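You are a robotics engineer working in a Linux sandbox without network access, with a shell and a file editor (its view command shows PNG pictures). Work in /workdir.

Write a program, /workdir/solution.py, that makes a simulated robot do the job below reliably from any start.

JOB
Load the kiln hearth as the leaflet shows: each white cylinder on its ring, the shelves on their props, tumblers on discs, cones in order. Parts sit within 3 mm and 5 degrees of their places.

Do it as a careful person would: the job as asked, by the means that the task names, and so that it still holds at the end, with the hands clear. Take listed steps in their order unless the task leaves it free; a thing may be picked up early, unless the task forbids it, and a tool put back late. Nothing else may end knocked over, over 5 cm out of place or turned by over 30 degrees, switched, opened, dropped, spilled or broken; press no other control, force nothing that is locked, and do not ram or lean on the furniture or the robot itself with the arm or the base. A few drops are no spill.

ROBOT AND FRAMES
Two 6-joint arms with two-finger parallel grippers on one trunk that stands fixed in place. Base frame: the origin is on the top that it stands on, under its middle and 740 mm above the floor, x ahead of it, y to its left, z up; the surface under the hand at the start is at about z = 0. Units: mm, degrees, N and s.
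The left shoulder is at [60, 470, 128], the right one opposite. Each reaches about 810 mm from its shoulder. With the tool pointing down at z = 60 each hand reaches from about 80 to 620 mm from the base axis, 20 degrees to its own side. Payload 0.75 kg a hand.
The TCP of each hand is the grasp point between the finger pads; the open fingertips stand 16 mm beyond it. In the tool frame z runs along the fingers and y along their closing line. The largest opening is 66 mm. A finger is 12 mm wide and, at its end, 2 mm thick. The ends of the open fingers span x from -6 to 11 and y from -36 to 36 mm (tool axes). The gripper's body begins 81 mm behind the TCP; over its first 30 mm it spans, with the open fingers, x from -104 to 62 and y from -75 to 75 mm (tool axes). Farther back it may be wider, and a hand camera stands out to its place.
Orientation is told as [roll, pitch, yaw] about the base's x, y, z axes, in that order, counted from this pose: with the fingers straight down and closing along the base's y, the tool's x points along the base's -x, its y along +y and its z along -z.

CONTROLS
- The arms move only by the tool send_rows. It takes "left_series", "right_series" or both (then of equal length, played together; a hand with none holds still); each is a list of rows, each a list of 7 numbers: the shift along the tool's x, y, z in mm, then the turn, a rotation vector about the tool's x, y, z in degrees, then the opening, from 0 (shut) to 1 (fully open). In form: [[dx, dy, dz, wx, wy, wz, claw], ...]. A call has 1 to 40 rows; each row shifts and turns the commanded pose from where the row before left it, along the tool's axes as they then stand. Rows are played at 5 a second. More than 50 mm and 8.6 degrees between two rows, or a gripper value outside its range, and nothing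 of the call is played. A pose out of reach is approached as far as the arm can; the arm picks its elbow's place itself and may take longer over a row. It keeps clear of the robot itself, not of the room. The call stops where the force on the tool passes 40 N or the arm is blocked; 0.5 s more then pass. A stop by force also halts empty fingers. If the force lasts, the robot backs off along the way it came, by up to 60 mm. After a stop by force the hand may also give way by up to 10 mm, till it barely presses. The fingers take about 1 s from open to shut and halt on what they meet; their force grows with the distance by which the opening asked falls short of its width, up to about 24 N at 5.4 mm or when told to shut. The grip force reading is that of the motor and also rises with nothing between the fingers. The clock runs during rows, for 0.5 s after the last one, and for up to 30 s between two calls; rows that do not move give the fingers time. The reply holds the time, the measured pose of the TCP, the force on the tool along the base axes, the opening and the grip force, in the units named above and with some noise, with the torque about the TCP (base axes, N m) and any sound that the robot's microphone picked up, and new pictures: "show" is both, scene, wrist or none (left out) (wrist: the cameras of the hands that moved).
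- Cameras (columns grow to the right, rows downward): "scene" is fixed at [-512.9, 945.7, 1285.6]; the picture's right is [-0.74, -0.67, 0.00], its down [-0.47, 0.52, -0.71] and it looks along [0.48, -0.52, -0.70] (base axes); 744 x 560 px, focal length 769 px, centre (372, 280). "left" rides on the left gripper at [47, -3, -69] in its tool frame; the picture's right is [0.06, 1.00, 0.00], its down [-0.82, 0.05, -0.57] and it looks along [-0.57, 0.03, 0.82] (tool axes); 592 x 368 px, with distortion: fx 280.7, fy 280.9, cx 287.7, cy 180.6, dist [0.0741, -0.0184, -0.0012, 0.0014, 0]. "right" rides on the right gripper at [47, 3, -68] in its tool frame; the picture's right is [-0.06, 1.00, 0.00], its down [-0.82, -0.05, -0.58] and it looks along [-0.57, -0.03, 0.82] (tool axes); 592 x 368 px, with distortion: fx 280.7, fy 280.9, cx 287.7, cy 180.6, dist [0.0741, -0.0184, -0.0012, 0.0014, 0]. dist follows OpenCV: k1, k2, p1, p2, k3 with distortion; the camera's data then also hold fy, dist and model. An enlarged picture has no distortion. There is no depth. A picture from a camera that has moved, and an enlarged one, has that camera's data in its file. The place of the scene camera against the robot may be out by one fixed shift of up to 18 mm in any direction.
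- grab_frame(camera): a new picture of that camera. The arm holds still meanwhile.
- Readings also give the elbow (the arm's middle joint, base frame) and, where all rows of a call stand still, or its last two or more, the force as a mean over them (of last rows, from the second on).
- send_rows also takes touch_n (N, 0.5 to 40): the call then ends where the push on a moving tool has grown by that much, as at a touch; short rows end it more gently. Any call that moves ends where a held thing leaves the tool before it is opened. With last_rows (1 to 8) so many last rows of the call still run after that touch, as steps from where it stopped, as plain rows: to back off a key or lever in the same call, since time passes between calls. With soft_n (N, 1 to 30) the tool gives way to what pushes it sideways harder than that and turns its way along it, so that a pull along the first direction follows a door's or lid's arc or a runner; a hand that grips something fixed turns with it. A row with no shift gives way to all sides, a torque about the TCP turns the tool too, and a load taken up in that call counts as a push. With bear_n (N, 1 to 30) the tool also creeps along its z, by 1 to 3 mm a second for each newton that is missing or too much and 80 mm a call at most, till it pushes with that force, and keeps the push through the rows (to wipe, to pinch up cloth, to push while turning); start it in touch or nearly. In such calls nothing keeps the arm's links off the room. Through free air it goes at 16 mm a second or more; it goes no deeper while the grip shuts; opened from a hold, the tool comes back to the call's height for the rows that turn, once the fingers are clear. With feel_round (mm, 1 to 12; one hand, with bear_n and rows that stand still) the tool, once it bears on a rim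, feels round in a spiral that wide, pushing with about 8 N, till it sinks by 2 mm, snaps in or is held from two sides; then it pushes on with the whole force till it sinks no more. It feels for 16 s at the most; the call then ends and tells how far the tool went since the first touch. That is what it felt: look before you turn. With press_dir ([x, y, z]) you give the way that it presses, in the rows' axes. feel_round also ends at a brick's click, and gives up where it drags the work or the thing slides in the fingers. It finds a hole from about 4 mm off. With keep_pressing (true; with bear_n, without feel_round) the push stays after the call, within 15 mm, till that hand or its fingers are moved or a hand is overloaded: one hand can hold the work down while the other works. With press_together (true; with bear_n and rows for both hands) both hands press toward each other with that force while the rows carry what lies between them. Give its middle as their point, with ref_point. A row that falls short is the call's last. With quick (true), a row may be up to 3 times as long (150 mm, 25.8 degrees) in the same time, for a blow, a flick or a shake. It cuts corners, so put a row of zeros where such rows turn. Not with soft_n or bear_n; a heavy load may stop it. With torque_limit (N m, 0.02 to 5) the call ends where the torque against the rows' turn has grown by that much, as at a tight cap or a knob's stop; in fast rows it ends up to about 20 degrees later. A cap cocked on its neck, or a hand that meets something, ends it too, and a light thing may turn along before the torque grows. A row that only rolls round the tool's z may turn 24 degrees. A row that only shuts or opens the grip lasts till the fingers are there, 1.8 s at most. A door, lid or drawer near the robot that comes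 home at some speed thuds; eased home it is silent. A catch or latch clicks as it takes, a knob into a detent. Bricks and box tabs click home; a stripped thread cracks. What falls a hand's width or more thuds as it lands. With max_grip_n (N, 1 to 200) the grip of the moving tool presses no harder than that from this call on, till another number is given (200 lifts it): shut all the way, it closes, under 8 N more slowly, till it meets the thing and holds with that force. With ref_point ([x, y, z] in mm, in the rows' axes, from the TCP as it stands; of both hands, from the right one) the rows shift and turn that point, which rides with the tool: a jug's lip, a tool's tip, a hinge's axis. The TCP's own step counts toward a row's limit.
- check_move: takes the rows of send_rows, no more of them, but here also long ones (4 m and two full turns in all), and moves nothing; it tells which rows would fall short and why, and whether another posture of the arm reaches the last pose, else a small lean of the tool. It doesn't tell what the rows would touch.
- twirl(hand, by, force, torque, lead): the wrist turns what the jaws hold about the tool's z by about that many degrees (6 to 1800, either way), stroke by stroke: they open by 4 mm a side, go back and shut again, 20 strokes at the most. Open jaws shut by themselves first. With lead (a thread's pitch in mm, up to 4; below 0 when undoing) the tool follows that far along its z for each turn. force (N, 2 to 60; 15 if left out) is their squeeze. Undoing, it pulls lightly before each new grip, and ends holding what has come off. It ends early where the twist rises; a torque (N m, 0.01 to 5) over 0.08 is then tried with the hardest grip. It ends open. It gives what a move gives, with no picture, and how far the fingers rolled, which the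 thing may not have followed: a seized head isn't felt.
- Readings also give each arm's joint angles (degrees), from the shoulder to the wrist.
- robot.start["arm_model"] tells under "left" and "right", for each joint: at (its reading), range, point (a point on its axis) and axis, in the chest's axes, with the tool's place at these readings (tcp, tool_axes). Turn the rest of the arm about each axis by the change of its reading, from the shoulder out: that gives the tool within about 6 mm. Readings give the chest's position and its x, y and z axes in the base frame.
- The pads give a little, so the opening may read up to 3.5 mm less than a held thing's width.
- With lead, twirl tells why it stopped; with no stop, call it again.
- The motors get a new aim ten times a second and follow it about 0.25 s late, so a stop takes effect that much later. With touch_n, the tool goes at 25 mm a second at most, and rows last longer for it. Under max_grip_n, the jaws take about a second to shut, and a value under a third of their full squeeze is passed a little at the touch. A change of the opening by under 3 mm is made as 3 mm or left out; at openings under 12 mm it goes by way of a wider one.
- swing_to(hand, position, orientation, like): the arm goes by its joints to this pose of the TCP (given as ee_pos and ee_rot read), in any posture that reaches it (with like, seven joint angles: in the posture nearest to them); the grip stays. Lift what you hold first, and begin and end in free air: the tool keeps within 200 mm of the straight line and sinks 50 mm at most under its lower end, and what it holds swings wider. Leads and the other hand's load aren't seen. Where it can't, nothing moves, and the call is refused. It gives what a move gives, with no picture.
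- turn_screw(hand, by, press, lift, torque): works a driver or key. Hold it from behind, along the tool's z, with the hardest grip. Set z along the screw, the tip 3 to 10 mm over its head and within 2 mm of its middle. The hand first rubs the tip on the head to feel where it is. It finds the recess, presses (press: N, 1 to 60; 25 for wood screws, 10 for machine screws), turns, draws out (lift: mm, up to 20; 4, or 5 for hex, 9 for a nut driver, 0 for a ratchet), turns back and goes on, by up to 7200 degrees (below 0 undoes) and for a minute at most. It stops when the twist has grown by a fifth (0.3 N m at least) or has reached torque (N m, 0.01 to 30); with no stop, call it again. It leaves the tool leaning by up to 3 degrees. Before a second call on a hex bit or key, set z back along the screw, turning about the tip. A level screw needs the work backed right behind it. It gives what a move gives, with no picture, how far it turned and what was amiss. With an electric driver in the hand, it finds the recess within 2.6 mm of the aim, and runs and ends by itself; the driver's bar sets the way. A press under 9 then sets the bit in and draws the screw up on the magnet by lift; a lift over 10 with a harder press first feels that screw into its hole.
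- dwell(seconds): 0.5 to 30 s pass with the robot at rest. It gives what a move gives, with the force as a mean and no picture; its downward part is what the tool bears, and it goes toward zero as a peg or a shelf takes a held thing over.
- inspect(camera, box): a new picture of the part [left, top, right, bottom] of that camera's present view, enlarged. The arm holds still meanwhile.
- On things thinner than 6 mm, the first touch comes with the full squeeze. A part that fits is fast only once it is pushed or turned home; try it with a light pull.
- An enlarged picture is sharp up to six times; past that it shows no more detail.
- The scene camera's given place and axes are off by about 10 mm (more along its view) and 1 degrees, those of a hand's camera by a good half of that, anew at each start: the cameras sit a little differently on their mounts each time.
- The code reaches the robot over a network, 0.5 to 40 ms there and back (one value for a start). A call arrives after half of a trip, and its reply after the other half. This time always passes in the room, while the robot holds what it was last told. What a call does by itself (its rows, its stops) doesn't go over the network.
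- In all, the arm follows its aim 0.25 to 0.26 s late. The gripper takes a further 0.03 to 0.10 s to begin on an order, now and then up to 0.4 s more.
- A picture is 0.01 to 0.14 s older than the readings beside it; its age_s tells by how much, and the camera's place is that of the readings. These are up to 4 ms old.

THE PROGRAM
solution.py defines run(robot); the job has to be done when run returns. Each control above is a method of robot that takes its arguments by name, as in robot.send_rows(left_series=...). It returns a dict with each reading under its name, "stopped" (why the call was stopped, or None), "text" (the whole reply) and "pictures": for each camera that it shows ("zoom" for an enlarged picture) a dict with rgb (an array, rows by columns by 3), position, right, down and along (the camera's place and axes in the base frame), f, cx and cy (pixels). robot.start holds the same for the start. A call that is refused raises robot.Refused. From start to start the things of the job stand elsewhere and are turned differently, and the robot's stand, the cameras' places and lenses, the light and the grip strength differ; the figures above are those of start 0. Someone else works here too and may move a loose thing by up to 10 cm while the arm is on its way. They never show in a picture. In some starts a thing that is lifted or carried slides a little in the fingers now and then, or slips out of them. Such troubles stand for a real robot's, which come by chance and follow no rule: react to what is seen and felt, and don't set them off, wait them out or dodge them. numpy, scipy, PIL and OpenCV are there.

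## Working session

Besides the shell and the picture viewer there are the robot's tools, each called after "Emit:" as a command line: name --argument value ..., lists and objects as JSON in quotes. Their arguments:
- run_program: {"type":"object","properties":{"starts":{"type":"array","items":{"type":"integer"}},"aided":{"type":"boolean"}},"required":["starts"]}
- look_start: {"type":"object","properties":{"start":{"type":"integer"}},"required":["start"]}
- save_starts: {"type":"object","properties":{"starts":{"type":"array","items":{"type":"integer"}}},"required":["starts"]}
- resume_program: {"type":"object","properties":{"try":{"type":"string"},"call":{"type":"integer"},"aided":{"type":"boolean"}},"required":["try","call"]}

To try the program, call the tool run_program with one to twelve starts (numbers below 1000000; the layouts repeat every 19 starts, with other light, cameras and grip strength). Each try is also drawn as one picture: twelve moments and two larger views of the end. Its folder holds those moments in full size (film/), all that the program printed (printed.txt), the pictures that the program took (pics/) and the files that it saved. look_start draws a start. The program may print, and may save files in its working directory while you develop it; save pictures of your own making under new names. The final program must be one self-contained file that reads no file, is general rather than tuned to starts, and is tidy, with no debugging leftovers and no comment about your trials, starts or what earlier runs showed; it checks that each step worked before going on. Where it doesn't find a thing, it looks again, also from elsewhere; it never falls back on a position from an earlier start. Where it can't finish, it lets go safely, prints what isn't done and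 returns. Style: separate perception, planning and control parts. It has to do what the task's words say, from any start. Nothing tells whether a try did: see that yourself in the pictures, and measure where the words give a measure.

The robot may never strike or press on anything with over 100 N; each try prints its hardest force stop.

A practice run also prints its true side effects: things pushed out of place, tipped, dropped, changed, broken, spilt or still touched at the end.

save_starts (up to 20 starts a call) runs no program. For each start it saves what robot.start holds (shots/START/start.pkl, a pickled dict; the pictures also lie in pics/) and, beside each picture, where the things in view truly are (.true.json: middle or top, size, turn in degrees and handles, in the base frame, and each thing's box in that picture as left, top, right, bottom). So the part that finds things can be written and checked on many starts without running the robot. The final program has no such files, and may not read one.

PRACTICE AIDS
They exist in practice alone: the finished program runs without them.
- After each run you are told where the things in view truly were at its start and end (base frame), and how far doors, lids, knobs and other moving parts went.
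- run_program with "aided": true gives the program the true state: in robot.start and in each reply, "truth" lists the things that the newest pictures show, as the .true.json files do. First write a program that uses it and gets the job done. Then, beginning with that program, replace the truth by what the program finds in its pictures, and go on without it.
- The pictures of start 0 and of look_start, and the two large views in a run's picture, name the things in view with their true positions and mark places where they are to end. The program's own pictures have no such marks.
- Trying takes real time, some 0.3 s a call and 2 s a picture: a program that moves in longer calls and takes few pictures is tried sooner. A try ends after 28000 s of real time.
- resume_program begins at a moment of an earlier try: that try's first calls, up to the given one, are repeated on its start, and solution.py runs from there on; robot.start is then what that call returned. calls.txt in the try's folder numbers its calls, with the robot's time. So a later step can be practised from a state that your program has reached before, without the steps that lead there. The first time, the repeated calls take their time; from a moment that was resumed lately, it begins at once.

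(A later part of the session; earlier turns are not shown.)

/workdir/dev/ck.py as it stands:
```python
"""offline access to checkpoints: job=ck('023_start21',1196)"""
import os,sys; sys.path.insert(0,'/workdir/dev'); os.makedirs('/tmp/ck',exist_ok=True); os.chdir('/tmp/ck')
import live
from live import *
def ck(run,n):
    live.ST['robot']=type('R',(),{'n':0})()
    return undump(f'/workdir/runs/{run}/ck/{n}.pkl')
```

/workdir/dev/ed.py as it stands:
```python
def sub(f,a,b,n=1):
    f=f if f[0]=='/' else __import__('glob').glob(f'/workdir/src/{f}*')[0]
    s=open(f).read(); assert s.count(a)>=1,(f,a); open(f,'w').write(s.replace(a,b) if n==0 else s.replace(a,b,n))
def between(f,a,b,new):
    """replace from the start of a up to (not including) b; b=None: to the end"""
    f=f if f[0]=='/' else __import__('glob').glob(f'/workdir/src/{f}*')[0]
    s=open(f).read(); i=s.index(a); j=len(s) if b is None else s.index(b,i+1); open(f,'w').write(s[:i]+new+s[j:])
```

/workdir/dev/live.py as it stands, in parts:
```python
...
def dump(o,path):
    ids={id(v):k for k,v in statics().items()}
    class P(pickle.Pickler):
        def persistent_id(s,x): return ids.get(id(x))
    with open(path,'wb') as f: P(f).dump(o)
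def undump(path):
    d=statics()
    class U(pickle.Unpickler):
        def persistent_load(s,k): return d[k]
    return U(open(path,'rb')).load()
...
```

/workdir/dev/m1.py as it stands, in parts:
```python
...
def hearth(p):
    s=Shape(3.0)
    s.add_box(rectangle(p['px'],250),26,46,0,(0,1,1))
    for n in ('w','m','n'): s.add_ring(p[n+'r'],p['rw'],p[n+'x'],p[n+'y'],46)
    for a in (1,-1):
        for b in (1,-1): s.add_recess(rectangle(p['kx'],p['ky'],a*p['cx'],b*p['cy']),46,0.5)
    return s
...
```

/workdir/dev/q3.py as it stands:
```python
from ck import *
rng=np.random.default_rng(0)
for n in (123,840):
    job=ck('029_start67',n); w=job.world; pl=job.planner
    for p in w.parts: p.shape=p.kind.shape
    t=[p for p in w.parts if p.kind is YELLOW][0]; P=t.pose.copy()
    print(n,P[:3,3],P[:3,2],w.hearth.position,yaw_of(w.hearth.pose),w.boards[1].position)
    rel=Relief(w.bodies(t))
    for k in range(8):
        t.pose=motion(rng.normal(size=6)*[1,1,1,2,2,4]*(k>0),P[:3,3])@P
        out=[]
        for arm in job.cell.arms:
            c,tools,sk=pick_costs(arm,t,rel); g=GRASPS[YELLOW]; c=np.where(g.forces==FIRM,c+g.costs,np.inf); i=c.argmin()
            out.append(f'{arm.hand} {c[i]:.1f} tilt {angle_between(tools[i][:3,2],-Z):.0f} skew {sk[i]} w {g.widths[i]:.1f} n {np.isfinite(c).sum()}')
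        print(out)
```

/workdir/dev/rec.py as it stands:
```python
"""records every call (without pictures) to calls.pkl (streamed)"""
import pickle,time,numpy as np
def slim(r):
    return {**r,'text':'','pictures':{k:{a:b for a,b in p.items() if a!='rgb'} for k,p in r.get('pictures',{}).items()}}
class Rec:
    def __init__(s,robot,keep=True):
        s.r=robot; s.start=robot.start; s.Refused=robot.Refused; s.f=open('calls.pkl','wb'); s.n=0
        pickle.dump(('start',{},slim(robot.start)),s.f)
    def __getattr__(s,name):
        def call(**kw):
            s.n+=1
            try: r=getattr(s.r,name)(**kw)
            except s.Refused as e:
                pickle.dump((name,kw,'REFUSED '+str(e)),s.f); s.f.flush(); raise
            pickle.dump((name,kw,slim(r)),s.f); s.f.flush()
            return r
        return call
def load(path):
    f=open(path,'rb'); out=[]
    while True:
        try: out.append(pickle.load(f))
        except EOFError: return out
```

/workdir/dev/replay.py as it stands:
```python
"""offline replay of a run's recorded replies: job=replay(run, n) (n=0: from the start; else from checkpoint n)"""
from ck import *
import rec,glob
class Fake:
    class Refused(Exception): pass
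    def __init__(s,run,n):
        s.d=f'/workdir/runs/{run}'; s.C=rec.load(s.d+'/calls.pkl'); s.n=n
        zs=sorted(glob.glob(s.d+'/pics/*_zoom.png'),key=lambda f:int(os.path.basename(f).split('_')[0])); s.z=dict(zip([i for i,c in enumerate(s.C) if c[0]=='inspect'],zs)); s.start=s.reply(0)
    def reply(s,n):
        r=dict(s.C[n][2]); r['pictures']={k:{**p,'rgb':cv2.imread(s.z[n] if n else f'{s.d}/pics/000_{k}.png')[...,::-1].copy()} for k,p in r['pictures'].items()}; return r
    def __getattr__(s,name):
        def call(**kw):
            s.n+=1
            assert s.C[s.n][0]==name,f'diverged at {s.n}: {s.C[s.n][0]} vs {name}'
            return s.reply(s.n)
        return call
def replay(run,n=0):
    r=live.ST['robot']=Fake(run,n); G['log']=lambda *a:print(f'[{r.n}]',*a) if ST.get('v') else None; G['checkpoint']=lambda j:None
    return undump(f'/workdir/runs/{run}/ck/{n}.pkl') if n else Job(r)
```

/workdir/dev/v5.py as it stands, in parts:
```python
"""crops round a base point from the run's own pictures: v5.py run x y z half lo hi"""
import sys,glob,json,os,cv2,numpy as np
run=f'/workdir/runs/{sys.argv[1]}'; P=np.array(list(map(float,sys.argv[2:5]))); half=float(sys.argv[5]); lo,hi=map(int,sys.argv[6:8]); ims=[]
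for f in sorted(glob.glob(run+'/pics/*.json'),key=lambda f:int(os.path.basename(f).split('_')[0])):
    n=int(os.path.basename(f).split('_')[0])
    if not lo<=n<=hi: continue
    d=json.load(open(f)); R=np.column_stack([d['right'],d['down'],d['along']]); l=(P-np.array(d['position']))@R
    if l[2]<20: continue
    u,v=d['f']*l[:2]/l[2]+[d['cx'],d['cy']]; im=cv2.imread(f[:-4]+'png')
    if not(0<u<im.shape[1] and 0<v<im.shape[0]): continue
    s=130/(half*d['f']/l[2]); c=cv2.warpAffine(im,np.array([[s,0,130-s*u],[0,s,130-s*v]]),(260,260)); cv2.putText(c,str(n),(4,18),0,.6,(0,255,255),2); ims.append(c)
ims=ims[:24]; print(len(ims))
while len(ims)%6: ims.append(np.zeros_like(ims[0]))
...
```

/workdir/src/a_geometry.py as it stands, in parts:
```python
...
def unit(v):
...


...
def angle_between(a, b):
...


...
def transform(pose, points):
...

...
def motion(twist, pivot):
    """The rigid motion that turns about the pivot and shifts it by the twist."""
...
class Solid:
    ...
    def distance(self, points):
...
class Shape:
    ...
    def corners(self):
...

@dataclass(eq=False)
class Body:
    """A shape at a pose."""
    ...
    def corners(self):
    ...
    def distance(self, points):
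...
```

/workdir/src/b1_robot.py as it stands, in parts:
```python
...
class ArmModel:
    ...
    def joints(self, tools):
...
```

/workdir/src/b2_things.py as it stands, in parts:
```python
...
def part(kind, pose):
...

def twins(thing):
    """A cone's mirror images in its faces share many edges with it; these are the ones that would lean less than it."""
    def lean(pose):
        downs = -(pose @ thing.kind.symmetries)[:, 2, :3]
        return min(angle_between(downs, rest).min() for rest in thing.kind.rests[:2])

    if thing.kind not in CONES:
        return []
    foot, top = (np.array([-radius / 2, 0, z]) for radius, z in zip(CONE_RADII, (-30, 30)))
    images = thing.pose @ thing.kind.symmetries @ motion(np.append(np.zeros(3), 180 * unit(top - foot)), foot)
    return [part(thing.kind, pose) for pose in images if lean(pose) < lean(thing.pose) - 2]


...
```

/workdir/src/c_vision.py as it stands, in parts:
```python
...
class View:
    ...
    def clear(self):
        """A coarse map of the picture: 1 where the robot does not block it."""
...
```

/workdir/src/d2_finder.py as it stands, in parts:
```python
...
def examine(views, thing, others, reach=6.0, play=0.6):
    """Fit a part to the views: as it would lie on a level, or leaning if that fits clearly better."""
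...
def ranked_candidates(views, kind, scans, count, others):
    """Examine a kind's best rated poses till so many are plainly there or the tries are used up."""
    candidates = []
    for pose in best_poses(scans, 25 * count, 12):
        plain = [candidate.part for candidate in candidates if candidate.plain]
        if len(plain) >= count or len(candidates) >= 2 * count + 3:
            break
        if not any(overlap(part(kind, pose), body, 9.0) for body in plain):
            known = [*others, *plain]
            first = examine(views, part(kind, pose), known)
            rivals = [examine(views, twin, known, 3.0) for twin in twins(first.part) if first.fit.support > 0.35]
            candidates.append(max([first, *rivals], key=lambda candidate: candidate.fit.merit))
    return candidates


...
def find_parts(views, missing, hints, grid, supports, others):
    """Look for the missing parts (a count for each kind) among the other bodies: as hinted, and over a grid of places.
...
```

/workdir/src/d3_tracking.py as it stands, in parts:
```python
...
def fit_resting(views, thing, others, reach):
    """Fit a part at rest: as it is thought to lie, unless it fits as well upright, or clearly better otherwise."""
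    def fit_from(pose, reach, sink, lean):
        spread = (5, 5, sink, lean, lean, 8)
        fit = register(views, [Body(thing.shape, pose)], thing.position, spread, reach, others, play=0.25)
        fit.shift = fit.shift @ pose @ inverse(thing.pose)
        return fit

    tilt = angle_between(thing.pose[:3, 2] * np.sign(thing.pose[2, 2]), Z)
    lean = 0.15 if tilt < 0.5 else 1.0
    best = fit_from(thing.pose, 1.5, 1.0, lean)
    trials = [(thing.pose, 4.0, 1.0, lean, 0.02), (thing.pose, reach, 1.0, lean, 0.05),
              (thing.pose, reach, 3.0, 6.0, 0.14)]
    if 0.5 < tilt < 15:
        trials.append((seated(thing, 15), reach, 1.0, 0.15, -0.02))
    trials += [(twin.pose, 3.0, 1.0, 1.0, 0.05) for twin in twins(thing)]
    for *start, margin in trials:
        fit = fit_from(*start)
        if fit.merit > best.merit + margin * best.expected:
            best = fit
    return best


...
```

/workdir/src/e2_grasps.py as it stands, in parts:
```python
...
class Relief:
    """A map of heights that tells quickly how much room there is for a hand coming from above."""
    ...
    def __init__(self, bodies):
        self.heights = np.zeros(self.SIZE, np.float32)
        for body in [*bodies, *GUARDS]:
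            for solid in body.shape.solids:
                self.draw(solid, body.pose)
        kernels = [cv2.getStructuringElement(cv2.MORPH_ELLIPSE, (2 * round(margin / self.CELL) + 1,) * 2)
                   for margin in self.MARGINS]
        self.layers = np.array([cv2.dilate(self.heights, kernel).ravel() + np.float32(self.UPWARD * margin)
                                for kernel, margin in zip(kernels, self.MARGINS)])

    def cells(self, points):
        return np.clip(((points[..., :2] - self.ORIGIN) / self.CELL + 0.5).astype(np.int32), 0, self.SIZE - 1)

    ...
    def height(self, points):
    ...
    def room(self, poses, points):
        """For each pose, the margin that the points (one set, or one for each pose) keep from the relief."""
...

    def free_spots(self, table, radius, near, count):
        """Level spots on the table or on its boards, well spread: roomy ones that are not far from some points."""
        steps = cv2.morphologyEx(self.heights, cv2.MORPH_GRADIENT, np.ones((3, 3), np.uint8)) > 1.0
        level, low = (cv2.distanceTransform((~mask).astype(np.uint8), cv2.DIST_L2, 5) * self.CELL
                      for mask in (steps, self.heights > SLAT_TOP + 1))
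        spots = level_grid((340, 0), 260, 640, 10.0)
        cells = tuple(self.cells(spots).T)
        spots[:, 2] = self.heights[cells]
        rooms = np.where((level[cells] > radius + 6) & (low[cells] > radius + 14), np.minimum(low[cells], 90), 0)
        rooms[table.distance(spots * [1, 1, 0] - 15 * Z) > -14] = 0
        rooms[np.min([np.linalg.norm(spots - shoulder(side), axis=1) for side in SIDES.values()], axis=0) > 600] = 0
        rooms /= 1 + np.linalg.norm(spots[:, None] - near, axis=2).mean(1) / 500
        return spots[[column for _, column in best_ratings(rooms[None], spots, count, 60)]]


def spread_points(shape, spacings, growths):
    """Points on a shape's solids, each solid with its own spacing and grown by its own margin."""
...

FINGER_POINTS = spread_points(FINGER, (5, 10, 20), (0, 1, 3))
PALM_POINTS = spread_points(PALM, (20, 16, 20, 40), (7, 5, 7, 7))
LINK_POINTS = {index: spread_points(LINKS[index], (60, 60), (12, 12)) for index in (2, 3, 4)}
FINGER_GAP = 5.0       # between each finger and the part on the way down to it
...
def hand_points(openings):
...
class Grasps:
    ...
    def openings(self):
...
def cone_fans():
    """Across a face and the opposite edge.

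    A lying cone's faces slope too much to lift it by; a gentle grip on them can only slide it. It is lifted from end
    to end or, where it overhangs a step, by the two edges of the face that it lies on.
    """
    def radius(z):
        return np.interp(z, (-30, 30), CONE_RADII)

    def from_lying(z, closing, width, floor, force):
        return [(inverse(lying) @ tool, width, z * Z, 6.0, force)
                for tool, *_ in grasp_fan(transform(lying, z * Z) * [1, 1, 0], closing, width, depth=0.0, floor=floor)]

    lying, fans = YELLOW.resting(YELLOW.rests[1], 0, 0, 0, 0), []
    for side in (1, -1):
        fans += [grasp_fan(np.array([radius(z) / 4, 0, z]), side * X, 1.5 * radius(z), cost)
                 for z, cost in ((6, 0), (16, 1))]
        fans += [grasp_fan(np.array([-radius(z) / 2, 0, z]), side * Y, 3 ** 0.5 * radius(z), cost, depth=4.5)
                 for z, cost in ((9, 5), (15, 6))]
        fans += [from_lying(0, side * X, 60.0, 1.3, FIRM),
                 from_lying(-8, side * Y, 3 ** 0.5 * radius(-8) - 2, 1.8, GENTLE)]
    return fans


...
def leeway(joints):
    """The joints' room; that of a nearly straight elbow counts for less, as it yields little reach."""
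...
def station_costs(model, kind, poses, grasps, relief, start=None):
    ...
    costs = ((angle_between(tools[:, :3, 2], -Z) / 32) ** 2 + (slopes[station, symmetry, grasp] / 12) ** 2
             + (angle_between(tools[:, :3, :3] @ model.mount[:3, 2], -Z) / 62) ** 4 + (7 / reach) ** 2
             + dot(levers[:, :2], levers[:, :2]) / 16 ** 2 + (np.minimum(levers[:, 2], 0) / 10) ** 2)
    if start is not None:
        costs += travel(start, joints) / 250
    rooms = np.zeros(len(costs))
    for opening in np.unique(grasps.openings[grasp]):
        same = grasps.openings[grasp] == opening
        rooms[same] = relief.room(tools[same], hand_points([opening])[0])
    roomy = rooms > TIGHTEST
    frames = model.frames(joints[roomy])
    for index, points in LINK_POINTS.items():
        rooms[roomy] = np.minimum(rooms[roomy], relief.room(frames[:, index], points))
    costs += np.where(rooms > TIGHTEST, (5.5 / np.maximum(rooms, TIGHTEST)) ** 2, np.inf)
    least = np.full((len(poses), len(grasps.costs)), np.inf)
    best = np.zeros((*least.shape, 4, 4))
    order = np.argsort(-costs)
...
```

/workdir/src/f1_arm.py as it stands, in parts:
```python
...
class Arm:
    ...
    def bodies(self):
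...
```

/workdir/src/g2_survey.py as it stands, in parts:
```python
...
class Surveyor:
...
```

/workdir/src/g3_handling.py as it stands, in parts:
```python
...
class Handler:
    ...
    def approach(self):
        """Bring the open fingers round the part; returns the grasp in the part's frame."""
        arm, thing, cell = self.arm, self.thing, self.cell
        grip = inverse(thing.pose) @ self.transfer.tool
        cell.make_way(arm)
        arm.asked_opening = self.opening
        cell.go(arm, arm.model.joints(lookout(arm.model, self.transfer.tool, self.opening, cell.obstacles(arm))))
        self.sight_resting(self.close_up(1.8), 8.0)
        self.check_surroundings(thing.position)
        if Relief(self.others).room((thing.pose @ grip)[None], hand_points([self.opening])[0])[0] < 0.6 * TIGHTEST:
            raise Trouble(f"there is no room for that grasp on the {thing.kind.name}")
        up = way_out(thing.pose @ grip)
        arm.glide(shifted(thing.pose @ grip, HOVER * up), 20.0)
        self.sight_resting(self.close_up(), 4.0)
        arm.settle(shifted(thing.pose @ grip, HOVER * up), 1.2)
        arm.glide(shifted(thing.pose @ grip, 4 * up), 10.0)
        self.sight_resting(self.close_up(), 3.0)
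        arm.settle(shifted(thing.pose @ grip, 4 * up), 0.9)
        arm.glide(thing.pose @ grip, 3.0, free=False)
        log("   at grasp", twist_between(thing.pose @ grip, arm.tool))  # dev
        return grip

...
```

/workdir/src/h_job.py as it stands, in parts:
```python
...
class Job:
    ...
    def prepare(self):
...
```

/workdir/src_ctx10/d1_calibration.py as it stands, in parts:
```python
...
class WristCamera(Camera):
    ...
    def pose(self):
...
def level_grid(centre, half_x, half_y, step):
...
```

```bash
cd /workdir/dev; python - <<'EOF'
from ed import *
sub('e2','''                                for kernel, margin in zip(kernels, self.MARGINS)])
''','''                                for kernel, margin in zip(kernels, self.MARGINS)])
        self.spikes = np.vstack([np.zeros((0, 3)), *(transform(body.pose, SPIKES[body.shape])
                                                     for body in bodies if body.shape in SPIKES)])
''')
sub('e2','''    def free_spots(self''','''    def hand_room(self, tools, opening):
        """The margin of the open hand. Thin parts could slip between its points, so theirs are tested against it."""
        rooms = self.room(tools, hand_points([opening])[0])
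        offsets = self.spikes - tools[:, None, :3, 3]
        tool, spike = np.nonzero((dot(offsets, offsets) < 200 ** 2) & (rooms[:, None] > 0))
        points = np.einsum("kji,kj->ki", tools[tool, :3, :3], offsets[tool, spike])
        beside = np.column_stack([points[:, 0], np.abs(points[:, 1]) - opening / 2, points[:, 2]])
        for shape, growths, own in ((FINGER, FINGER_GROWTHS, beside), (PALM, PALM_GROWTHS, points)):
            for solid, growth in zip(shape.solids, growths):
                np.minimum.at(rooms, tool, solid.distance(own) - growth)
        return rooms

    def free_spots(self''')
sub('e2','''FINGER_POINTS = spread_points(FINGER, (5, 10, 20), (0, 1, 3))
PALM_POINTS = spread_points(PALM, (20, 16, 20, 40), (7, 5, 7, 7))
''','''FINGER_GROWTHS, PALM_GROWTHS = (0, 1, 3), (7, 5, 7, 7)
FINGER_POINTS = spread_points(FINGER, (5, 10, 20), FINGER_GROWTHS)
PALM_POINTS = spread_points(PALM, (20, 16, 20, 40), PALM_GROWTHS)
SPIKES = {kind.shape: spread_points(kind.shape, (14, 14, 14), (0, 0, 0)) for kind in (TILE, *CONES)}
''')
sub('e2','''relief.room(tools[same], hand_points([opening])[0])''','''relief.hand_room(tools[same], opening)''')
sub('g3','''Relief(self.others).room((thing.pose @ grip)[None], hand_points([self.opening])[0])[0]''','''Relief(self.others).hand_room((thing.pose @ grip)[None], self.opening)[0]''')
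EOF
cat > q5.py <<'EOF'
from ck import *
print({len(v) for v in SPIKES.values()})
job=ck('033_start105',795); w=job.world; pl=job.planner
t=[p for p in w.parts if p.kind is YELLOW][0]
print(t.pose, '\n', t.corners, w.hearth.pose, w.boards[1].pose)
rel=Relief(w.bodies(t)); g=GRASPS[YELLOW]; arm=job.cell.arms[1]
for s in YELLOW.symmetries:
  for i,tool in enumerate(t.pose@s@g.tools):
    if tool[2,2]<-0.53 and abs(tool[2,1])<0.53 and g.forces[i]==FIRM:
        j=arm.model.joints(tool); lw=leeway(j[None])[0]
        if lw>1.5:
            H=hand_points([g.openings[i]])[0]; P=transform(tool,H); gap=P[:,2]-rel.height(P); k=gap.argmin()
            print(g.contacts[i],'w %.1f'%g.widths[i],tool[:3,2],'slope %.0f'%np.degrees(np.arcsin(tool[2,1])),'lw %.0f'%lw,'room %.1f'%rel.hand_room(tool[None],g.openings[i])[0],'gap %.1f'%gap[k],P[k],H[k])
EOF
python q5.py; python v5.py 033_start105 366 -55 26 55 0 1000
```

```text
{88, 30}
[[  0.6    0.8   -0.06 365.77]
 [ -0.62   0.51   0.6  -54.3 ]
 [  0.51  -0.32   0.79  22.25]
 [  0.     0.     0.     1.  ]] 
 [[373.76 -78.83   3.75]
 [371.64 -64.67  -7.18]
 [357.24 -73.78  -1.32]
 [366.36 -38.6   48.12]
 [365.55 -33.23  43.97]
 [360.08 -36.68  46.19]] [[  1.     0.04   0.   357.49]
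 [ -0.04   1.     0.    88.7 ]
 [  0.     0.     1.     0.  ]
 [  0.     0.     0.     1.  ]] [[   1.      0.01    0.    356.43]
 [  -0.01    1.      0.   -215.22]
 [   0.      0.      1.      0.  ]
 [   0.      0.      0.      1.  ]]
[1.63 0.   6.  ] w 9.8 [ 0.2  -0.51 -0.84] slope 31 lw 5 room 0.0 gap -124.7 [394.19  33.96  61.26] [ 68.63 -19.01 -56.99]
[1.63 0.   6.  ] w 9.8 [ 0.33 -0.39 -0.86] slope 31 lw 10 room 0.0 gap -113.5 [382.39  31.85  72.47] [ 68.63 -19.01 -56.99]
[1.63 0.   6.  ] w 9.8 [ 0.45 -0.27 -0.85] slope 31 lw 10 room 0.0 gap -76.4 [316.25 -22.15  49.62] [ -7.36 -37.   -40.11]
[1.63 0.   6.  ] w 9.8 [ 0.56 -0.14 -0.82] slope 31 lw 9 room 0.0 gap -88.6 [313.83  18.68  91.37] [ 42.51 -42.19 -82.02]
[1.63 0.   6.  ] w 9.8 [ 0.65 -0.   -0.76] slope 31 lw 8 room 0.0 gap -82.8 [336.2  -20.49  43.19] [ 18.06 -29.39 -22.32]
[1.63 0.   6.  ] w 9.8 [ 0.72  0.14 -0.68] slope 31 lw 8 room 0.0 gap -77.0 [336.7  -21.8   49.02] [ 25.47 -25.3  -22.74]
[1.63 0.   6.  ] w 9.8 [ 0.77  0.27 -0.58] slope 31 lw 8 room 0.0 gap -70.4 [319.28 -21.21  55.63] [ 31.45 -32.69 -35.2 ]
[ 1.36  0.   16.  ] w 8.2 [ 0.2  -0.51 -0.84] slope 31 lw 2 room 0.0 gap -116.9 [393.44  40.17  69.07] [ 68.63 -19.01 -56.99]
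[ 1.36  0.   16.  ] w 8.2 [ 0.33 -0.39 -0.86] slope 31 lw 9 room 0.0 gap -105.7 [381.64  38.06  80.28] [ 68.63 -19.01 -56.99]
[ 1.36  0.   16.  ] w 8.2 [ 0.45 -0.27 -0.85] slope 31 lw 9 room 0.0 gap -81.5 [382.65  20.56 104.47] [ 69.6    4.79 -59.72]
[ 1.36  0.   16.  ] w 8.2 [ 0.56 -0.14 -0.82] slope 31 lw 8 room 0.0 gap -80.4 [313.56  24.39  99.59] [ 42.51 -41.38 -82.02]
[ 1.36  0.   16.  ] w 8.2 [ 0.65 -0.   -0.76] slope 31 lw 8 room 0.0 gap -74.6 [335.93 -14.78  51.41] [ 18.06 -28.59 -22.32]
[ 1.36  0.   16.  ] w 8.2 [ 0.72  0.14 -0.68] slope 31 lw 7 room 0.0 gap -75.0 [331.71 -19.26  50.96] [ 18.06 -28.59 -22.32]
[ 1.36  0.   16.  ] w 8.2 [ 0.77  0.27 -0.58] slope 31 lw 7 room 0.0 gap -69.4 [331.73 -21.14  56.65] [ 25.47 -24.5  -22.74]
[-3.1  0.   9. ] w 10.8 [-0.25 -0.22 -0.94] slope -19 lw 3 room 0.0 gap -116.8 [390.03  21.9   69.16] [ 42.51  42.66 -48.98]
[-3.1  0.   9. ] w 10.8 [-0.34 -0.07 -0.94] slope -19 lw 7 room 0.0 gap -110.5 [397.65  13.94  75.54] [ 42.51  42.66 -48.98]
[-3.1  0.   9. ] w 10.8 [-0.42  0.08 -0.9 ] slope -19 lw 10 room 0.0 gap -84.4 [382.92 -22.95  41.63] [17.58 23.26 -7.19]
[-3.1  0.   9. ] w 10.8 [-0.49  0.23 -0.84] slope -19 lw 13 room 0.0 gap -83.1 [385.47 -26.15  42.93] [17.58 23.26 -7.19]
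[-3.1  0.   9. ] w 10.8 [-0.54  0.37 -0.75] slope -19 lw 15 room 0.0 gap -56.6 [407.4  -24.25  69.35] [ 31.45  33.17 -35.2 ]
[-3.1  0.   9. ] w 10.8 [-0.58  0.5  -0.64] slope -19 lw 17 room 0.0 gap -22.1 [370.34 -35.02  23.86] [ 6.   12.88 16.  ]
[-2.78  0.   15.  ] w 9.6 [-0.34 -0.07 -0.94] slope -19 lw 6 room 0.0 gap -105.3 [397.04  17.08  80.65] [ 42.51  42.1  -48.98]
[-2.78  0.   15.  ] w 9.6 [-0.42  0.08 -0.9 ] slope -19 lw 9 room 0.0 gap -85.6 [376.45 -25.88  40.43] [13.12 16.99  0.47]
[-2.78  0.   15.  ] w 9.6 [-0.49  0.23 -0.84] slope -19 lw 12 room 0.0 gap -78.0 [384.87 -23.01  48.04] [17.58 22.7  -7.19]
[-2.78  0.   15.  ] w 9.6 [-0.54  0.37 -0.75] slope -19 lw 15 room 0.0 gap -61.9 [395.7  -24.86  64.06] [ 25.47  25.22 -22.74]
[-2.78  0.   15.  ] w 9.6 [-0.58  0.5  -0.64] slope -19 lw 17 room 0.0 gap -39.6 [425.22 -23.8   86.4 ] [ 42.51  42.1  -48.98]
[1.63 0.   6.  ] w 9.8 [ 0.77  0.27 -0.58] slope -31 lw 8 room 0.0 gap -68.8 [316.29 -20.67  57.22] [-29.22  34.   -38.28]
[1.63 0.   6.  ] w 9.8 [ 0.72  0.14 -0.68] slope -31 lw 8 room 0.0 gap -76.1 [319.72 -21.79  49.9 ] [-17.01  35.01 -35.6 ]
[1.63 0.   6.  ] w 9.8 [ 0.65 -0.   -0.76] slope -31 lw 8 room 0.0 gap -81.5 [327.4  -23.11  44.45] [ -9.37  32.39 -29.  ]
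[1.63 0.   6.  ] w 9.8 [ 0.56 -0.14 -0.82] slope -31 lw 9 room 0.0 gap -91.3 [315.58   9.04  88.69] [-32.34  36.57 -77.52]
[1.63 0.   6.  ] w 9.8 [ 0.45 -0.27 -0.85] slope -31 lw 10 room 0.0 gap -99.8 [311.92   9.09  80.18] [-13.42  43.16 -76.51]
[1.63 0.   6.  ] w 9.8 [ 0.33 -0.39 -0.86] slope -31 lw 11 room 0.0 gap -101.1 [315.53  13.59  78.9 ] [ -4.09  44.43 -77.29]
[1.63 0.   6.  ] w 9.8 [ 0.2  -0.51 -0.84] slope -31 lw 4 room 0.0 gap -112.7 [315.33  35.04  67.26] [ -3.91  63.73 -78.11]
[ 1.36  0.   16.  ] w 8.2 [ 0.77  0.27 -0.58] slope -31 lw 7 room 0.0 gap -70.4 [314.82 -22.65  55.62] [-17.01  34.2  -35.6 ]
[ 1.36  0.   16.  ] w 8.2 [ 0.72  0.14 -0.68] slope -31 lw 7 room 0.0 gap -75.0 [323.11 -22.73  50.96] [ -9.37  31.59 -29.  ]
[ 1.36  0.   16.  ] w 8.2 [ 0.65 -0.   -0.76] slope -31 lw 8 room 0.0 gap -86.3 [311.72   8.28  93.75] [-38.8   35.55 -70.25]
[ 1.36  0.   16.  ] w 8.2 [ 0.56 -0.14 -0.82] slope -31 lw 8 room 0.0 gap -83.5 [314.83  15.25  96.5 ] [-32.34  36.57 -77.52]
[ 1.36  0.   16.  ] w 8.2 [ 0.45 -0.27 -0.85] slope -31 lw 10 room 0.0 gap -91.6 [311.65  14.8   88.4 ] [-13.42  42.35 -76.51]
[ 1.36  0.   16.  ] w 8.2 [ 0.33 -0.39 -0.86] slope -31 lw 11 room 0.0 gap -93.3 [314.78  19.8   86.71] [ -4.09  44.43 -77.29]
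[-3.1  0.   9. ] w 10.8 [-0.58  0.5  -0.64] slope 19 lw 17 room 0.0 gap -22.1 [370.34 -35.02  23.86] [ -3.   -12.88  16.  ]
[-3.1  0.   9. ] w 10.8 [-0.54  0.37 -0.75] slope 19 lw 15 room 0.0 gap -54.3 [409.91 -24.14  71.68] [-29.22 -34.47 -38.28]
[-3.1  0.   9. ] w 10.8 [-0.49  0.23 -0.84] slope 19 lw 12 room 0.0 gap -83.0 [385.48 -26.13  42.95] [-14.6  -23.26  -7.21]
[-3.1  0.   9. ] w 10.8 [-0.42  0.08 -0.9 ] slope 19 lw 10 room 0.0 gap -84.3 [382.92 -22.92  41.66] [-14.6  -23.26  -7.21]
[-3.1  0.   9. ] w 10.8 [-0.34 -0.07 -0.94] slope 19 lw 6 room 0.0 gap -110.6 [398.15  13.08  75.42] [-38.51 -42.66 -48.98]
[-3.1  0.   9. ] w 10.8 [-0.25 -0.22 -0.94] slope 19 lw 2 room 0.0 gap -116.8 [390.57  21.07  69.2 ] [-38.51 -42.66 -48.98]
[-2.78  0.   15.  ] w 9.6 [-0.58  0.5  -0.64] slope 19 lw 17 room 0.0 gap -18.3 [368.22 -35.25  27.7 ] [-0.   -9.82 16.  ]
[-2.78  0.   15.  ] w 9.6 [-0.54  0.37 -0.75] slope 19 lw 14 room 0.0 gap -56.0 [398.9  -24.92  70.03] [-25.   -25.82 -29.  ]
[-2.78  0.   15.  ] w 9.6 [-0.49  0.23 -0.84] slope 19 lw 12 room 0.0 gap -82.6 [381.73 -25.71  43.37] [-11.41 -20.35  -2.35]
[-2.78  0.   15.  ] w 9.6 [-0.42  0.08 -0.9 ] slope 19 lw 9 room 0.0 gap -85.6 [376.45 -25.88  40.43] [-10.12 -16.99   0.47]
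[-2.78  0.   15.  ] w 9.6 [-0.34 -0.07 -0.94] slope 19 lw 5 room 0.0 gap -105.5 [397.54  16.22  80.53] [-38.51 -42.1  -48.98]
[-3.1  0.   9. ] w 10.8 [ 0.37  0.34 -0.86] slope -16 lw 12 room 0.0 gap -22.4 [311.66  11.6  157.63] [-100.2    30.    -95.54]
[-3.1  0.   9. ] w 10.8 [ 0.34  0.18 -0.92] slope -16 lw 17 room 0.0 gap -50.6 [321.87 -21.65  75.37] [-29.22  34.47 -38.28]
[-3.1  0.   9. ] w 10.8 [ 0.3   0.02 -0.95] slope -16 lw 16 room 0.0 gap -61.1 [334.72 -19.    64.91] [-25.    26.38 -29.  ]
[-3.1  0.   9. ] w 10.8 [ 0.25 -0.15 -0.96] slope -16 lw 15 room 0.0 gap -74.2 [314.14  12.81 105.82] [-38.51  42.66 -82.02]
[-3.1  0.   9. ] w 10.8 [ 0.19 -0.31 -0.93] slope -16 lw 12 room 0.0 gap -87.5 [312.7   20.86  92.51] [-31.58  49.99 -77.96]
[-3.1  0.   9. ] w 10.8 [ 0.13 -0.47 -0.88] slope -16 lw 3 room 0.0 gap -79.4 [337.32 -18.57  46.64] [ -9.69  29.26 -20.7 ]
[-2.78  0.   15.  ] w 9.6 [ 0.37  0.34 -0.86] slope -16 lw 13 room 0.0 gap -33.2 [308.59 -20.41  92.77] [-38.51  42.1  -48.98]
[-2.78  0.   15.  ] w 9.6 [ 0.34  0.18 -0.92] slope -16 lw 17 room 0.0 gap -53.3 [331.86 -22.49  72.73] [-25.    25.82 -29.  ]
[-2.78  0.   15.  ] w 9.6 [ 0.3   0.02 -0.95] slope -16 lw 16 room 0.0 gap -56.3 [335.01 -15.29  69.66] [-25.    25.82 -29.  ]
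[-2.78  0.   15.  ] w 9.6 [ 0.25 -0.15 -0.96] slope -16 lw 15 room 0.0 gap -69.4 [314.42  16.51 110.57] [-38.51  42.1  -82.02]
[-2.78  0.   15.  ] w 9.6 [ 0.19 -0.31 -0.93] slope -16 lw 11 room 0.0 gap -82.9 [312.47  24.72  97.1 ] [-31.58  49.99 -77.96]
[-2.78  0.   15.  ] w 9.6 [ 0.13 -0.47 -0.88] slope -16 lw 2 room 0.0 gap -84.3 [401.92  14.39 101.72] [-38.8  -36.27 -70.25]
[1.63 0.   6.  ] w 9.8 [-0.12  0.79 -0.61] slope 1 lw 31 room 1.3 gap 4.3 [ 394.39 -140.87   13.29] [ 68.63 -19.01 -56.99]
[1.63 0.   6.  ] w 9.8 [-0.11  0.67 -0.74] slope 1 lw 28 room 2.8 gap 18.6 [375.7  -47.88  18.56] [  6.  -12.4  16. ]
[1.63 0.   6.  ] w 9.8 [-0.09  0.53 -0.84] slope 1 lw 27 room 2.7 gap 18.4 [375.88 -49.32  18.44] [  6.  -12.4  16. ]
[1.63 0.   6.  ] w 9.8 [-0.07  0.38 -0.92] slope 1 lw 25 room 0.0 gap -19.7 [388.38  15.84 166.34] [-110.53  -29.57  -96.02]
[1.63 0.   6.  ] w 9.8 [-0.05  0.21 -0.98] slope 1 lw 22 room 0.0 gap -35.5 [386.69  29.12 150.54] [-100.2   -30.    -95.54]
[1.63 0.   6.  ] w 9.8 [-0.03  0.04 -1.  ] slope 1 lw 18 room 0.0 gap -60.4 [387.23 -22.89  65.59] [-25.  -25.9 -29. ]
[1.63 0.   6.  ] w 9.8 [-0.01 -0.13 -0.99] slope 1 lw 14 room 0.0 gap -73.9 [380.73 -22.86  52.12] [-20.61 -19.8  -19.63]
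[1.63 0.   6.  ] w 9.8 [ 0.02 -0.3  -0.95] slope 1 lw 8 room 0.0 gap -96.2 [393.34  15.62  89.76] [-38.8  -36.35 -70.25]
[ 1.36  0.   16.  ] w 8.2 [-0.12  0.79 -0.61] slope 1 lw 31 room 0.0 gap -12.0 [373.87 -35.08  34.04] [ -3.   -11.59  16.  ]
[ 1.36  0.   16.  ] w 8.2 [-0.11  0.67 -0.74] slope 1 lw 29 room 0.0 gap -13.4 [373.87 -35.33  32.61] [ -3.   -11.59  16.  ]
[ 1.36  0.   16.  ] w 8.2 [-0.09  0.53 -0.84] slope 1 lw 27 room 0.0 gap -14.8 [373.9  -35.81  31.25] [ -3.   -11.59  16.  ]
[ 1.36  0.   16.  ] w 8.2 [-0.07  0.38 -0.92] slope 1 lw 24 room 0.0 gap -23.1 [404.29 -24.73 102.86] [-38.51 -41.38 -48.98]
[ 1.36  0.   16.  ] w 8.2 [-0.05  0.21 -0.98] slope 1 lw 21 room 0.0 gap -48.8 [387.12 -24.02  77.24] [-25.   -25.09 -29.  ]
[ 1.36  0.   16.  ] w 8.2 [-0.03  0.04 -1.  ] slope 1 lw 17 room 0.0 gap -69.3 [371.47 -26.24  56.67] [-16.86  -9.8  -12.1 ]
[ 1.36  0.   16.  ] w 8.2 [-0.01 -0.13 -0.99] slope 1 lw 13 room 0.0 gap -77.5 [383.26 -24.02  48.46] [-14.6  -21.98  -7.21]
[ 1.36  0.   16.  ] w 8.2 [ 0.02 -0.3  -0.95] slope 1 lw 7 room 0.0 gap -108.6 [398.36  15.71  77.36] [-38.51 -41.38 -48.98]
[1.63 0.   6.  ] w 9.8 [ 0.02 -0.3  -0.95] slope -1 lw 9 room 0.0 gap -105.6 [390.4   13.39  80.44] [ 42.86  33.38 -60.74]
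[1.63 0.   6.  ] w 9.8 [-0.01 -0.13 -0.99] slope -1 lw 14 room 0.0 gap -76.8 [381.61 -24.43  49.16] [ 22.33  20.54 -16.49]
[1.63 0.   6.  ] w 9.8 [-0.03  0.04 -1.  ] slope -1 lw 18 room 0.0 gap -66.8 [386.77 -25.21  59.24] [ 25.47  25.3  -22.74]
[1.63 0.   6.  ] w 9.8 [-0.05  0.21 -0.98] slope -1 lw 22 room 0.0 gap -34.5 [403.68 -18.11  91.54] [ 42.51  42.19 -48.98]
[1.63 0.   6.  ] w 9.8 [-0.07  0.38 -0.92] slope -1 lw 25 room 0.0 gap -12.7 [380.03 -11.89 113.31] [ 68.63  19.01 -56.99]
[1.63 0.   6.  ] w 9.8 [-0.09  0.53 -0.84] slope -1 lw 28 room 1.0 gap 18.4 [375.88 -49.32  18.44] [-3.  12.4 16. ]
[1.63 0.   6.  ] w 9.8 [-0.11  0.67 -0.74] slope -1 lw 28 room 2.8 gap 18.4 [ 391.58 -202.2    27.36] [-111.2     7.92  -95.43]
[1.63 0.   6.  ] w 9.8 [-0.12  0.79 -0.61] slope -1 lw 31 room 0.0 gap -8.3 [ 390.63 -200.06    0.68] [-111.2     7.92  -95.43]
[ 1.36  0.   16.  ] w 8.2 [ 0.02 -0.3  -0.95] slope -1 lw 7 room 0.0 gap -108.9 [398.23  16.66  77.06] [ 42.51  41.38 -48.98]
[ 1.36  0.   16.  ] w 8.2 [-0.01 -0.13 -0.99] slope -1 lw 13 room 0.0 gap -77.5 [383.26 -24.05  48.45] [17.58 21.98 -7.19]
[ 1.36  0.   16.  ] w 8.2 [-0.03  0.04 -1.  ] slope -1 lw 17 room 0.0 gap -65.1 [381.13 -22.69  60.92] [ 22.33  19.73 -16.49]
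[ 1.36  0.   16.  ] w 8.2 [-0.05  0.21 -0.98] slope -1 lw 21 room 0.0 gap -55.4 [386.51 -25.21  70.6 ] [ 25.47  24.5  -22.74]
[ 1.36  0.   16.  ] w 8.2 [-0.07  0.38 -0.92] slope -1 lw 24 room 0.0 gap -22.8 [404.18 -23.82 103.25] [ 42.51  41.38 -48.98]
[ 1.36  0.   16.  ] w 8.2 [-0.09  0.53 -0.84] slope -1 lw 27 room 0.0 gap -14.8 [373.9  -35.81  31.25] [ 6.   11.59 16.  ]
[ 1.36  0.   16.  ] w 8.2 [-0.11  0.67 -0.74] slope -1 lw 28 room 0.0 gap -14.3 [371.51 -36.75  31.66] [ 4.5   9.09 16.  ]
[ 1.36  0.   16.  ] w 8.2 [-0.12  0.79 -0.61] slope -1 lw 31 room 0.0 gap -13.1 [371.48 -36.31  32.91] [ 4.5   9.09 16.  ]
24
```

View /workdir/pics/m.png

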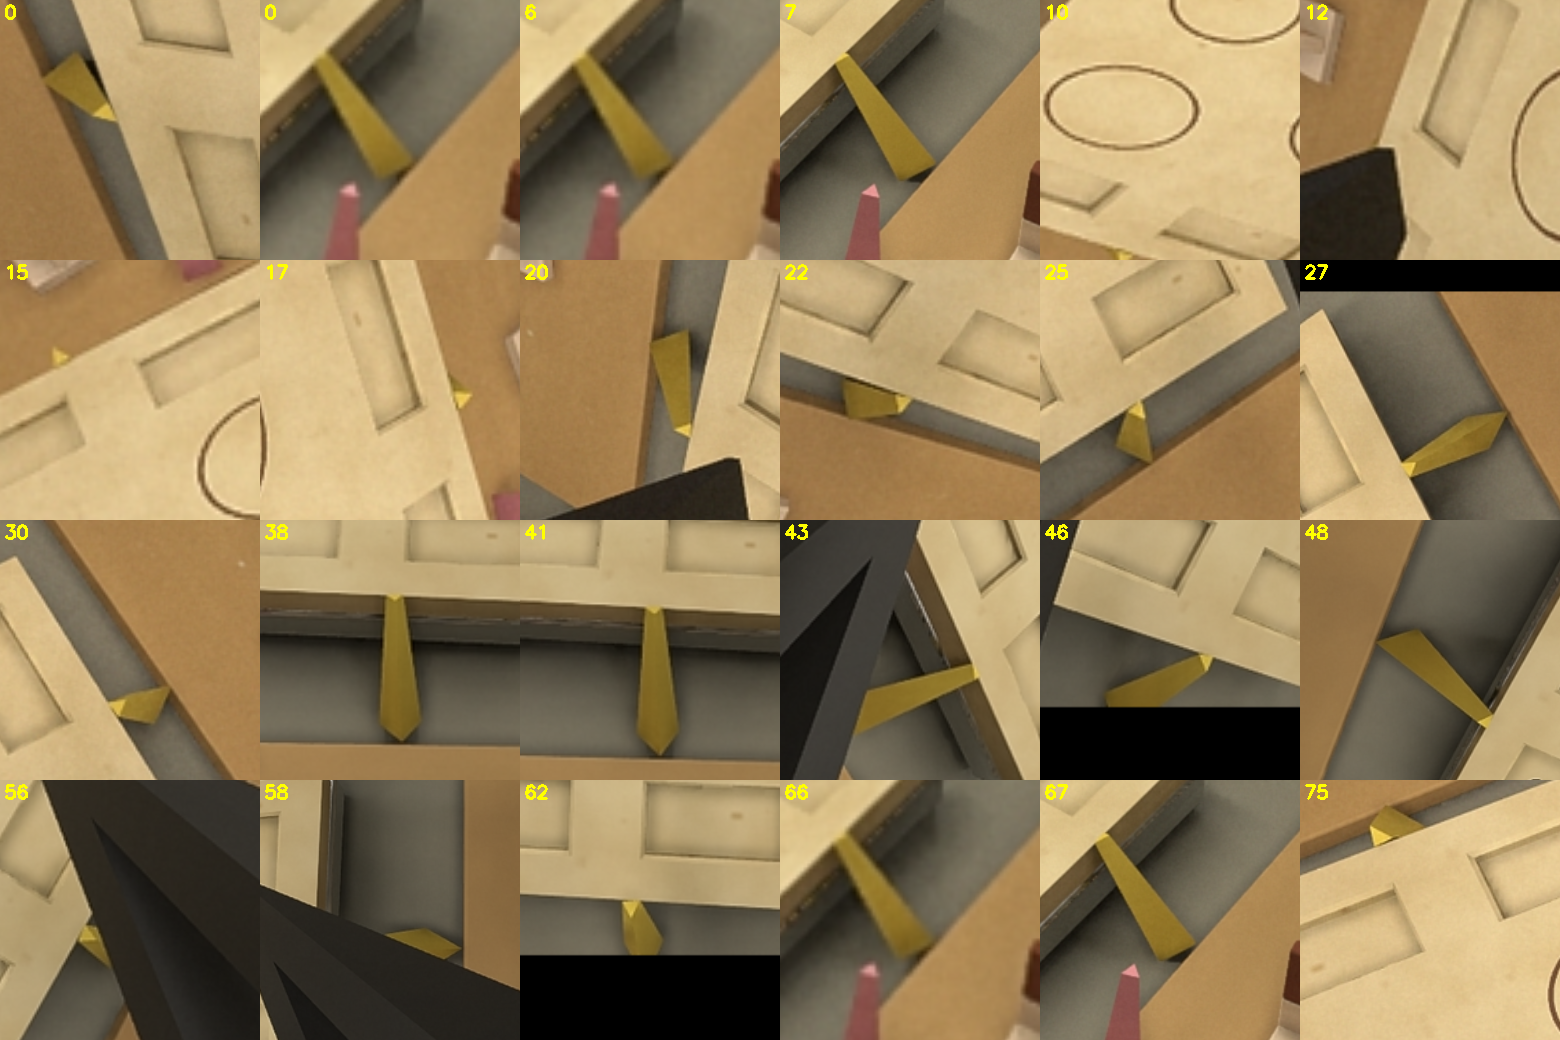

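```bash
cd /workdir/dev; cat > getviews.py <<'EOF'
"""store the survey views of a run: getviews.py run..."""
from replay import *
class Done(Exception): pass
for run in sys.argv[1:]:
    job=replay(run)
    def hook(self,views,grid):
        for v in views: v.charts.clear()
        dump((views,self.world),f'/tmp/views_{run}.pkl'); raise Done
    Surveyor.find_missing=hook
    try: job.prepare()
    except Done: print(run,'ok')
    except AssertionError as e: print(run,e)
EOF
python getviews.py 033_start105 & python getviews.py 033_start86; wait
```

```text
033_start86 ok
033_start105 ok
```

```bash
cd /workdir/dev; cat > q6.py <<'EOF'
from ck import *
live.ST['robot']=type('R',(),{'n':0})()
def images(thing):
    foot, top = (np.array([-radius / 2, 0, z]) for radius, z in zip(CONE_RADII, (-30, 30)))
    return thing.pose @ thing.kind.symmetries @ motion(np.append(np.zeros(3), 180 * unit(top - foot)), foot)
for run,n in (('033_start105',125),('033_start86',215)):
    views,w0=undump(f'/tmp/views_{run}.pkl'); job=ck(run,n); w=job.world
    t=[p for p in w.parts if p.kind is YELLOW][0]; others=w.bodies(t,*w.clutter)
    print(run)
    for P in [t.pose,*images(t)]:
        for reach in (3.,6.):
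            c=examine(views,part(YELLOW,P),others,reach); C=c.part.corners
            print(reach,c.part.position,'tilt %.0f'%angle_between(c.part.pose[:3,2],Z),'sup %.2f exp %.0f merit %.0f'%(c.fit.support,c.fit.expected,c.fit.merit),'z',np.sort(C[:,2])[:3],'hearth %.1f'%w.hearth.distance(transform(c.part.pose,t.shape.solids[0].surface)).min())
EOF
python q6.py
```

```text
033_start105
3.0 [365.8  -54.33  22.2 ] tilt 37 sup 0.74 exp 349 merit 135 z [-7.22 -1.37  3.73] hearth -2.1
6.0 [365.8  -54.31  22.19] tilt 37 sup 0.74 exp 348 merit 135 z [-7.23 -1.39  3.7 ] hearth -2.1
3.0 [359.53 -49.67  18.68] tilt 29 sup 0.53 exp 399 merit 71 z [-10.89  -9.    -2.45] hearth -2.5
6.0 [361.46 -49.67  18.77] tilt 33 sup 0.40 exp 325 merit 17 z [-10.98  -7.22  -1.36] hearth -3.6
3.0 [363.01 -58.95  26.87] tilt 43 sup 0.54 exp 543 merit 104 z [-0.89  4.04 11.24] hearth 0.8
6.0 [365.19 -57.33  25.07] tilt 41 sup 0.70 exp 474 merit 166 z [-1.12 -0.81  9.28] hearth 0.3
3.0 [369.78 -51.39  24.59] tilt 32 sup 0.63 exp 504 merit 139 z [-5.45 -1.27  4.02] hearth 2.0
6.0 [370.3  -49.83  25.15] tilt 33 sup 0.57 exp 435 merit 97 z [-4.78 -0.5   4.91] hearth 0.0
033_start86
3.0 [365.49 -57.34  24.33] tilt 40 sup 0.72 exp 530 merit 197 z [-1.9  -1.82  8.27] hearth -0.2
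6.0 [365.49 -57.33  24.33] tilt 40 sup 0.72 exp 530 merit 197 z [-1.91 -1.82  8.26] hearth -0.2
3.0 [365.3  -51.49  20.29] tilt 35 sup 0.78 exp 396 merit 171 z [-10.28  -1.68  -1.11] hearth -3.3
6.0 [365.26 -51.33  20.49] tilt 35 sup 0.79 exp 388 merit 169 z [-10.08  -1.46  -0.96] hearth -3.1
3.0 [358.83 -60.4   28.2 ] tilt 43 sup 0.49 exp 564 merit 79 z [-0.85  9.17 10.25] hearth 1.5
6.0 [358.65 -60.51  28.41] tilt 43 sup 0.48 exp 551 merit 71 z [-0.55  9.57 10.61] hearth 1.6
3.0 [371.32 -59.77  28.38] tilt 44 sup 0.34 exp 518 merit -4 z [-0.37  9.74 11.09] hearth 1.2
6.0 [371.42 -61.4   26.89] tilt 44 sup 0.35 exp 508 merit 1 z [-1.85  8.26  9.62] hearth 1.0
```

```bash
cd /workdir/dev; python - <<'EOF'
from ed import *
between('b2','def twins(thing):','@dataclass(eq=False)\nclass Slot','''def twins(thing, others):
    """A cone's mirror images in its faces share many edges with it; these are the ones that would rest better."""
    def oddness(pose):
        downs = -(pose @ thing.kind.symmetries)[:, 2, :3]
        lean = min(angle_between(downs, rest).min() for rest in thing.kind.rests[:2])
        sunk = -min(body.distance(transform(pose, thing.shape.corners)).min() for body in supports)
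        return lean + 3 * max(sunk - 1, 0)

    if thing.kind not in CONES:
        return []
    supports = [GROUND, *(body for body in others if body.shape in (HEARTH, SHELF.shape, *BOARDS.values()))]
    foot, top = (np.array([-radius / 2, 0, z]) for radius, z in zip(CONE_RADII, (-30, 30)))
    images = thing.pose @ thing.kind.symmetries @ motion(np.append(np.zeros(3), 180 * unit(top - foot)), foot)
    return [part(thing.kind, pose) for pose in images if oddness(pose) < oddness(thing.pose) - 2]


''')
sub('d2','''[examine(views, twin, known, 3.0) for twin in twins(first.part) if first.fit.support > 0.35]
''','''[examine(views, twin, known, reach) for twin in twins(first.part, known) for reach in (3.0, 6.0)
                      if first.fit.support > 0.35]
''')
sub('d3','for twin in twins(thing)]','for twin in twins(thing, others)]')
sub('e2','''                 for z, cost in ((9, 5), (15, 6))]''','''                 for z, cost in ((9, 5), (15, 6), (2, 6.5))]''')
sub('e2','''                 for z, cost in ((6, 0), (16, 1))]''','''                 for z, cost in ((6, 0), (16, 1), (-2, 2.5))]''')
EOF
cat > q6.py <<'EOF'
from ck import *
live.ST['robot']=type('R',(),{'n':0})()
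for run,n in (('033_start105',125),('033_start86',215)):
    views,w=undump(f'/tmp/views_{run}.pkl'); t=time.time()
    found=find_parts(views,w.missing,[],level_grid(*WORKTOP,GRID),w.supports,w.bodies())
    for c in found:
        if c.part.kind in CONES: print(c.part.kind.name,c.part.position,angle_between(c.part.pose[:3,2],Z),c.fit.support,np.sort(c.part.corners[:,2])[:3])
    print(len(found),time.time()-t)
EOF
python q6.py & python q3.py; wait
```

```text
123 [367.44 -56.61  26.56] [-0.05  0.65  0.76] [358.91  88.39   0.  ] -2.2241141116749197 [ 357.46 -215.55    0.  ]
['left inf tilt 41 skew 0 w 9.8 n 0', 'right 10.6 tilt 30 skew 0 w 12.1 n 9']
['left inf tilt 43 skew 0 w 9.8 n 0', 'right 10.4 tilt 27 skew 0 w 12.1 n 6']
['left inf tilt 42 skew 0 w 9.8 n 0', 'right 9.9 tilt 28 skew 0 w 12.1 n 5']
['left inf tilt 38 skew 0 w 9.8 n 0', 'right 10.8 tilt 22 skew 0 w 12.1 n 4']
['left inf tilt 42 skew 0 w 9.8 n 0', 'right 9.7 tilt 28 skew 0 w 12.1 n 8']
['left inf tilt 39 skew 0 w 9.8 n 0', 'right 10.6 tilt 31 skew 0 w 12.1 n 8']
['left inf tilt 38 skew 0 w 9.8 n 0', 'right 10.5 tilt 22 skew 0 w 12.1 n 6']
['left inf tilt 41 skew 0 w 9.8 n 0', 'right 6.6 tilt 25 skew 0 w 11.1 n 10']
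840 [366.3  -57.33  26.16] [-0.04  0.65  0.76] [358.91  88.39   0.  ] -2.2241141116749197 [ 357.46 -215.55    0.  ]
['left inf tilt 41 skew 0 w 9.8 n 0', 'right 9.1 tilt 39 skew 0 w 12.1 n 13']
['left inf tilt 40 skew 0 w 9.8 n 0', 'right 8.8 tilt 46 skew 0 w 11.1 n 17']
['left inf tilt 42 skew 0 w 9.8 n 0', 'right 8.7 tilt 46 skew 0 w 11.1 n 16']
['left inf tilt 45 skew 0 w 9.8 n 0', 'right 9.4 tilt 35 skew 0 w 12.1 n 10']
['left inf tilt 44 skew 0 w 9.8 n 0', 'right 8.9 tilt 36 skew 0 w 12.1 n 14']
['left inf tilt 42 skew 0 w 9.8 n 0', 'right 9.6 tilt 38 skew 0 w 12.1 n 13']
['left inf tilt 38 skew 0 w 9.8 n 0', 'right 9.7 tilt 32 skew 0 w 12.1 n 14']
['left inf tilt 42 skew 0 w 9.8 n 0', 'right 10.3 tilt 38 skew 0 w 12.1 n 5']
purple cone [ 351.59 -412.57   30.58] 0.10923548133384518 0.7825897712450255 [0.57 0.57 0.6 ]
pink cone [294.44 -95.71  38.68] 0.2696405620132331 0.8416599452712391 [8.65 8.66 8.73]
yellow cone [365.19 -57.33  25.07] 41.05819733924252 0.6997393978793545 [-1.12 -0.81  9.28]
18 18.69173765182495
purple cone [ 350.68 -412.77   32.04] 0.24832161008770354 0.7333341624529972 [2.   2.03 2.08]
pink cone [294.53 -95.91  37.97] 0.4740985314630238 0.8038243360920045 [7.91 7.94 8.05]
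yellow cone [365.51 -57.3   24.27] 40.44514461524308 0.7259714716268595 [-1.97 -1.9   8.18]
18 27.215365886688232
```

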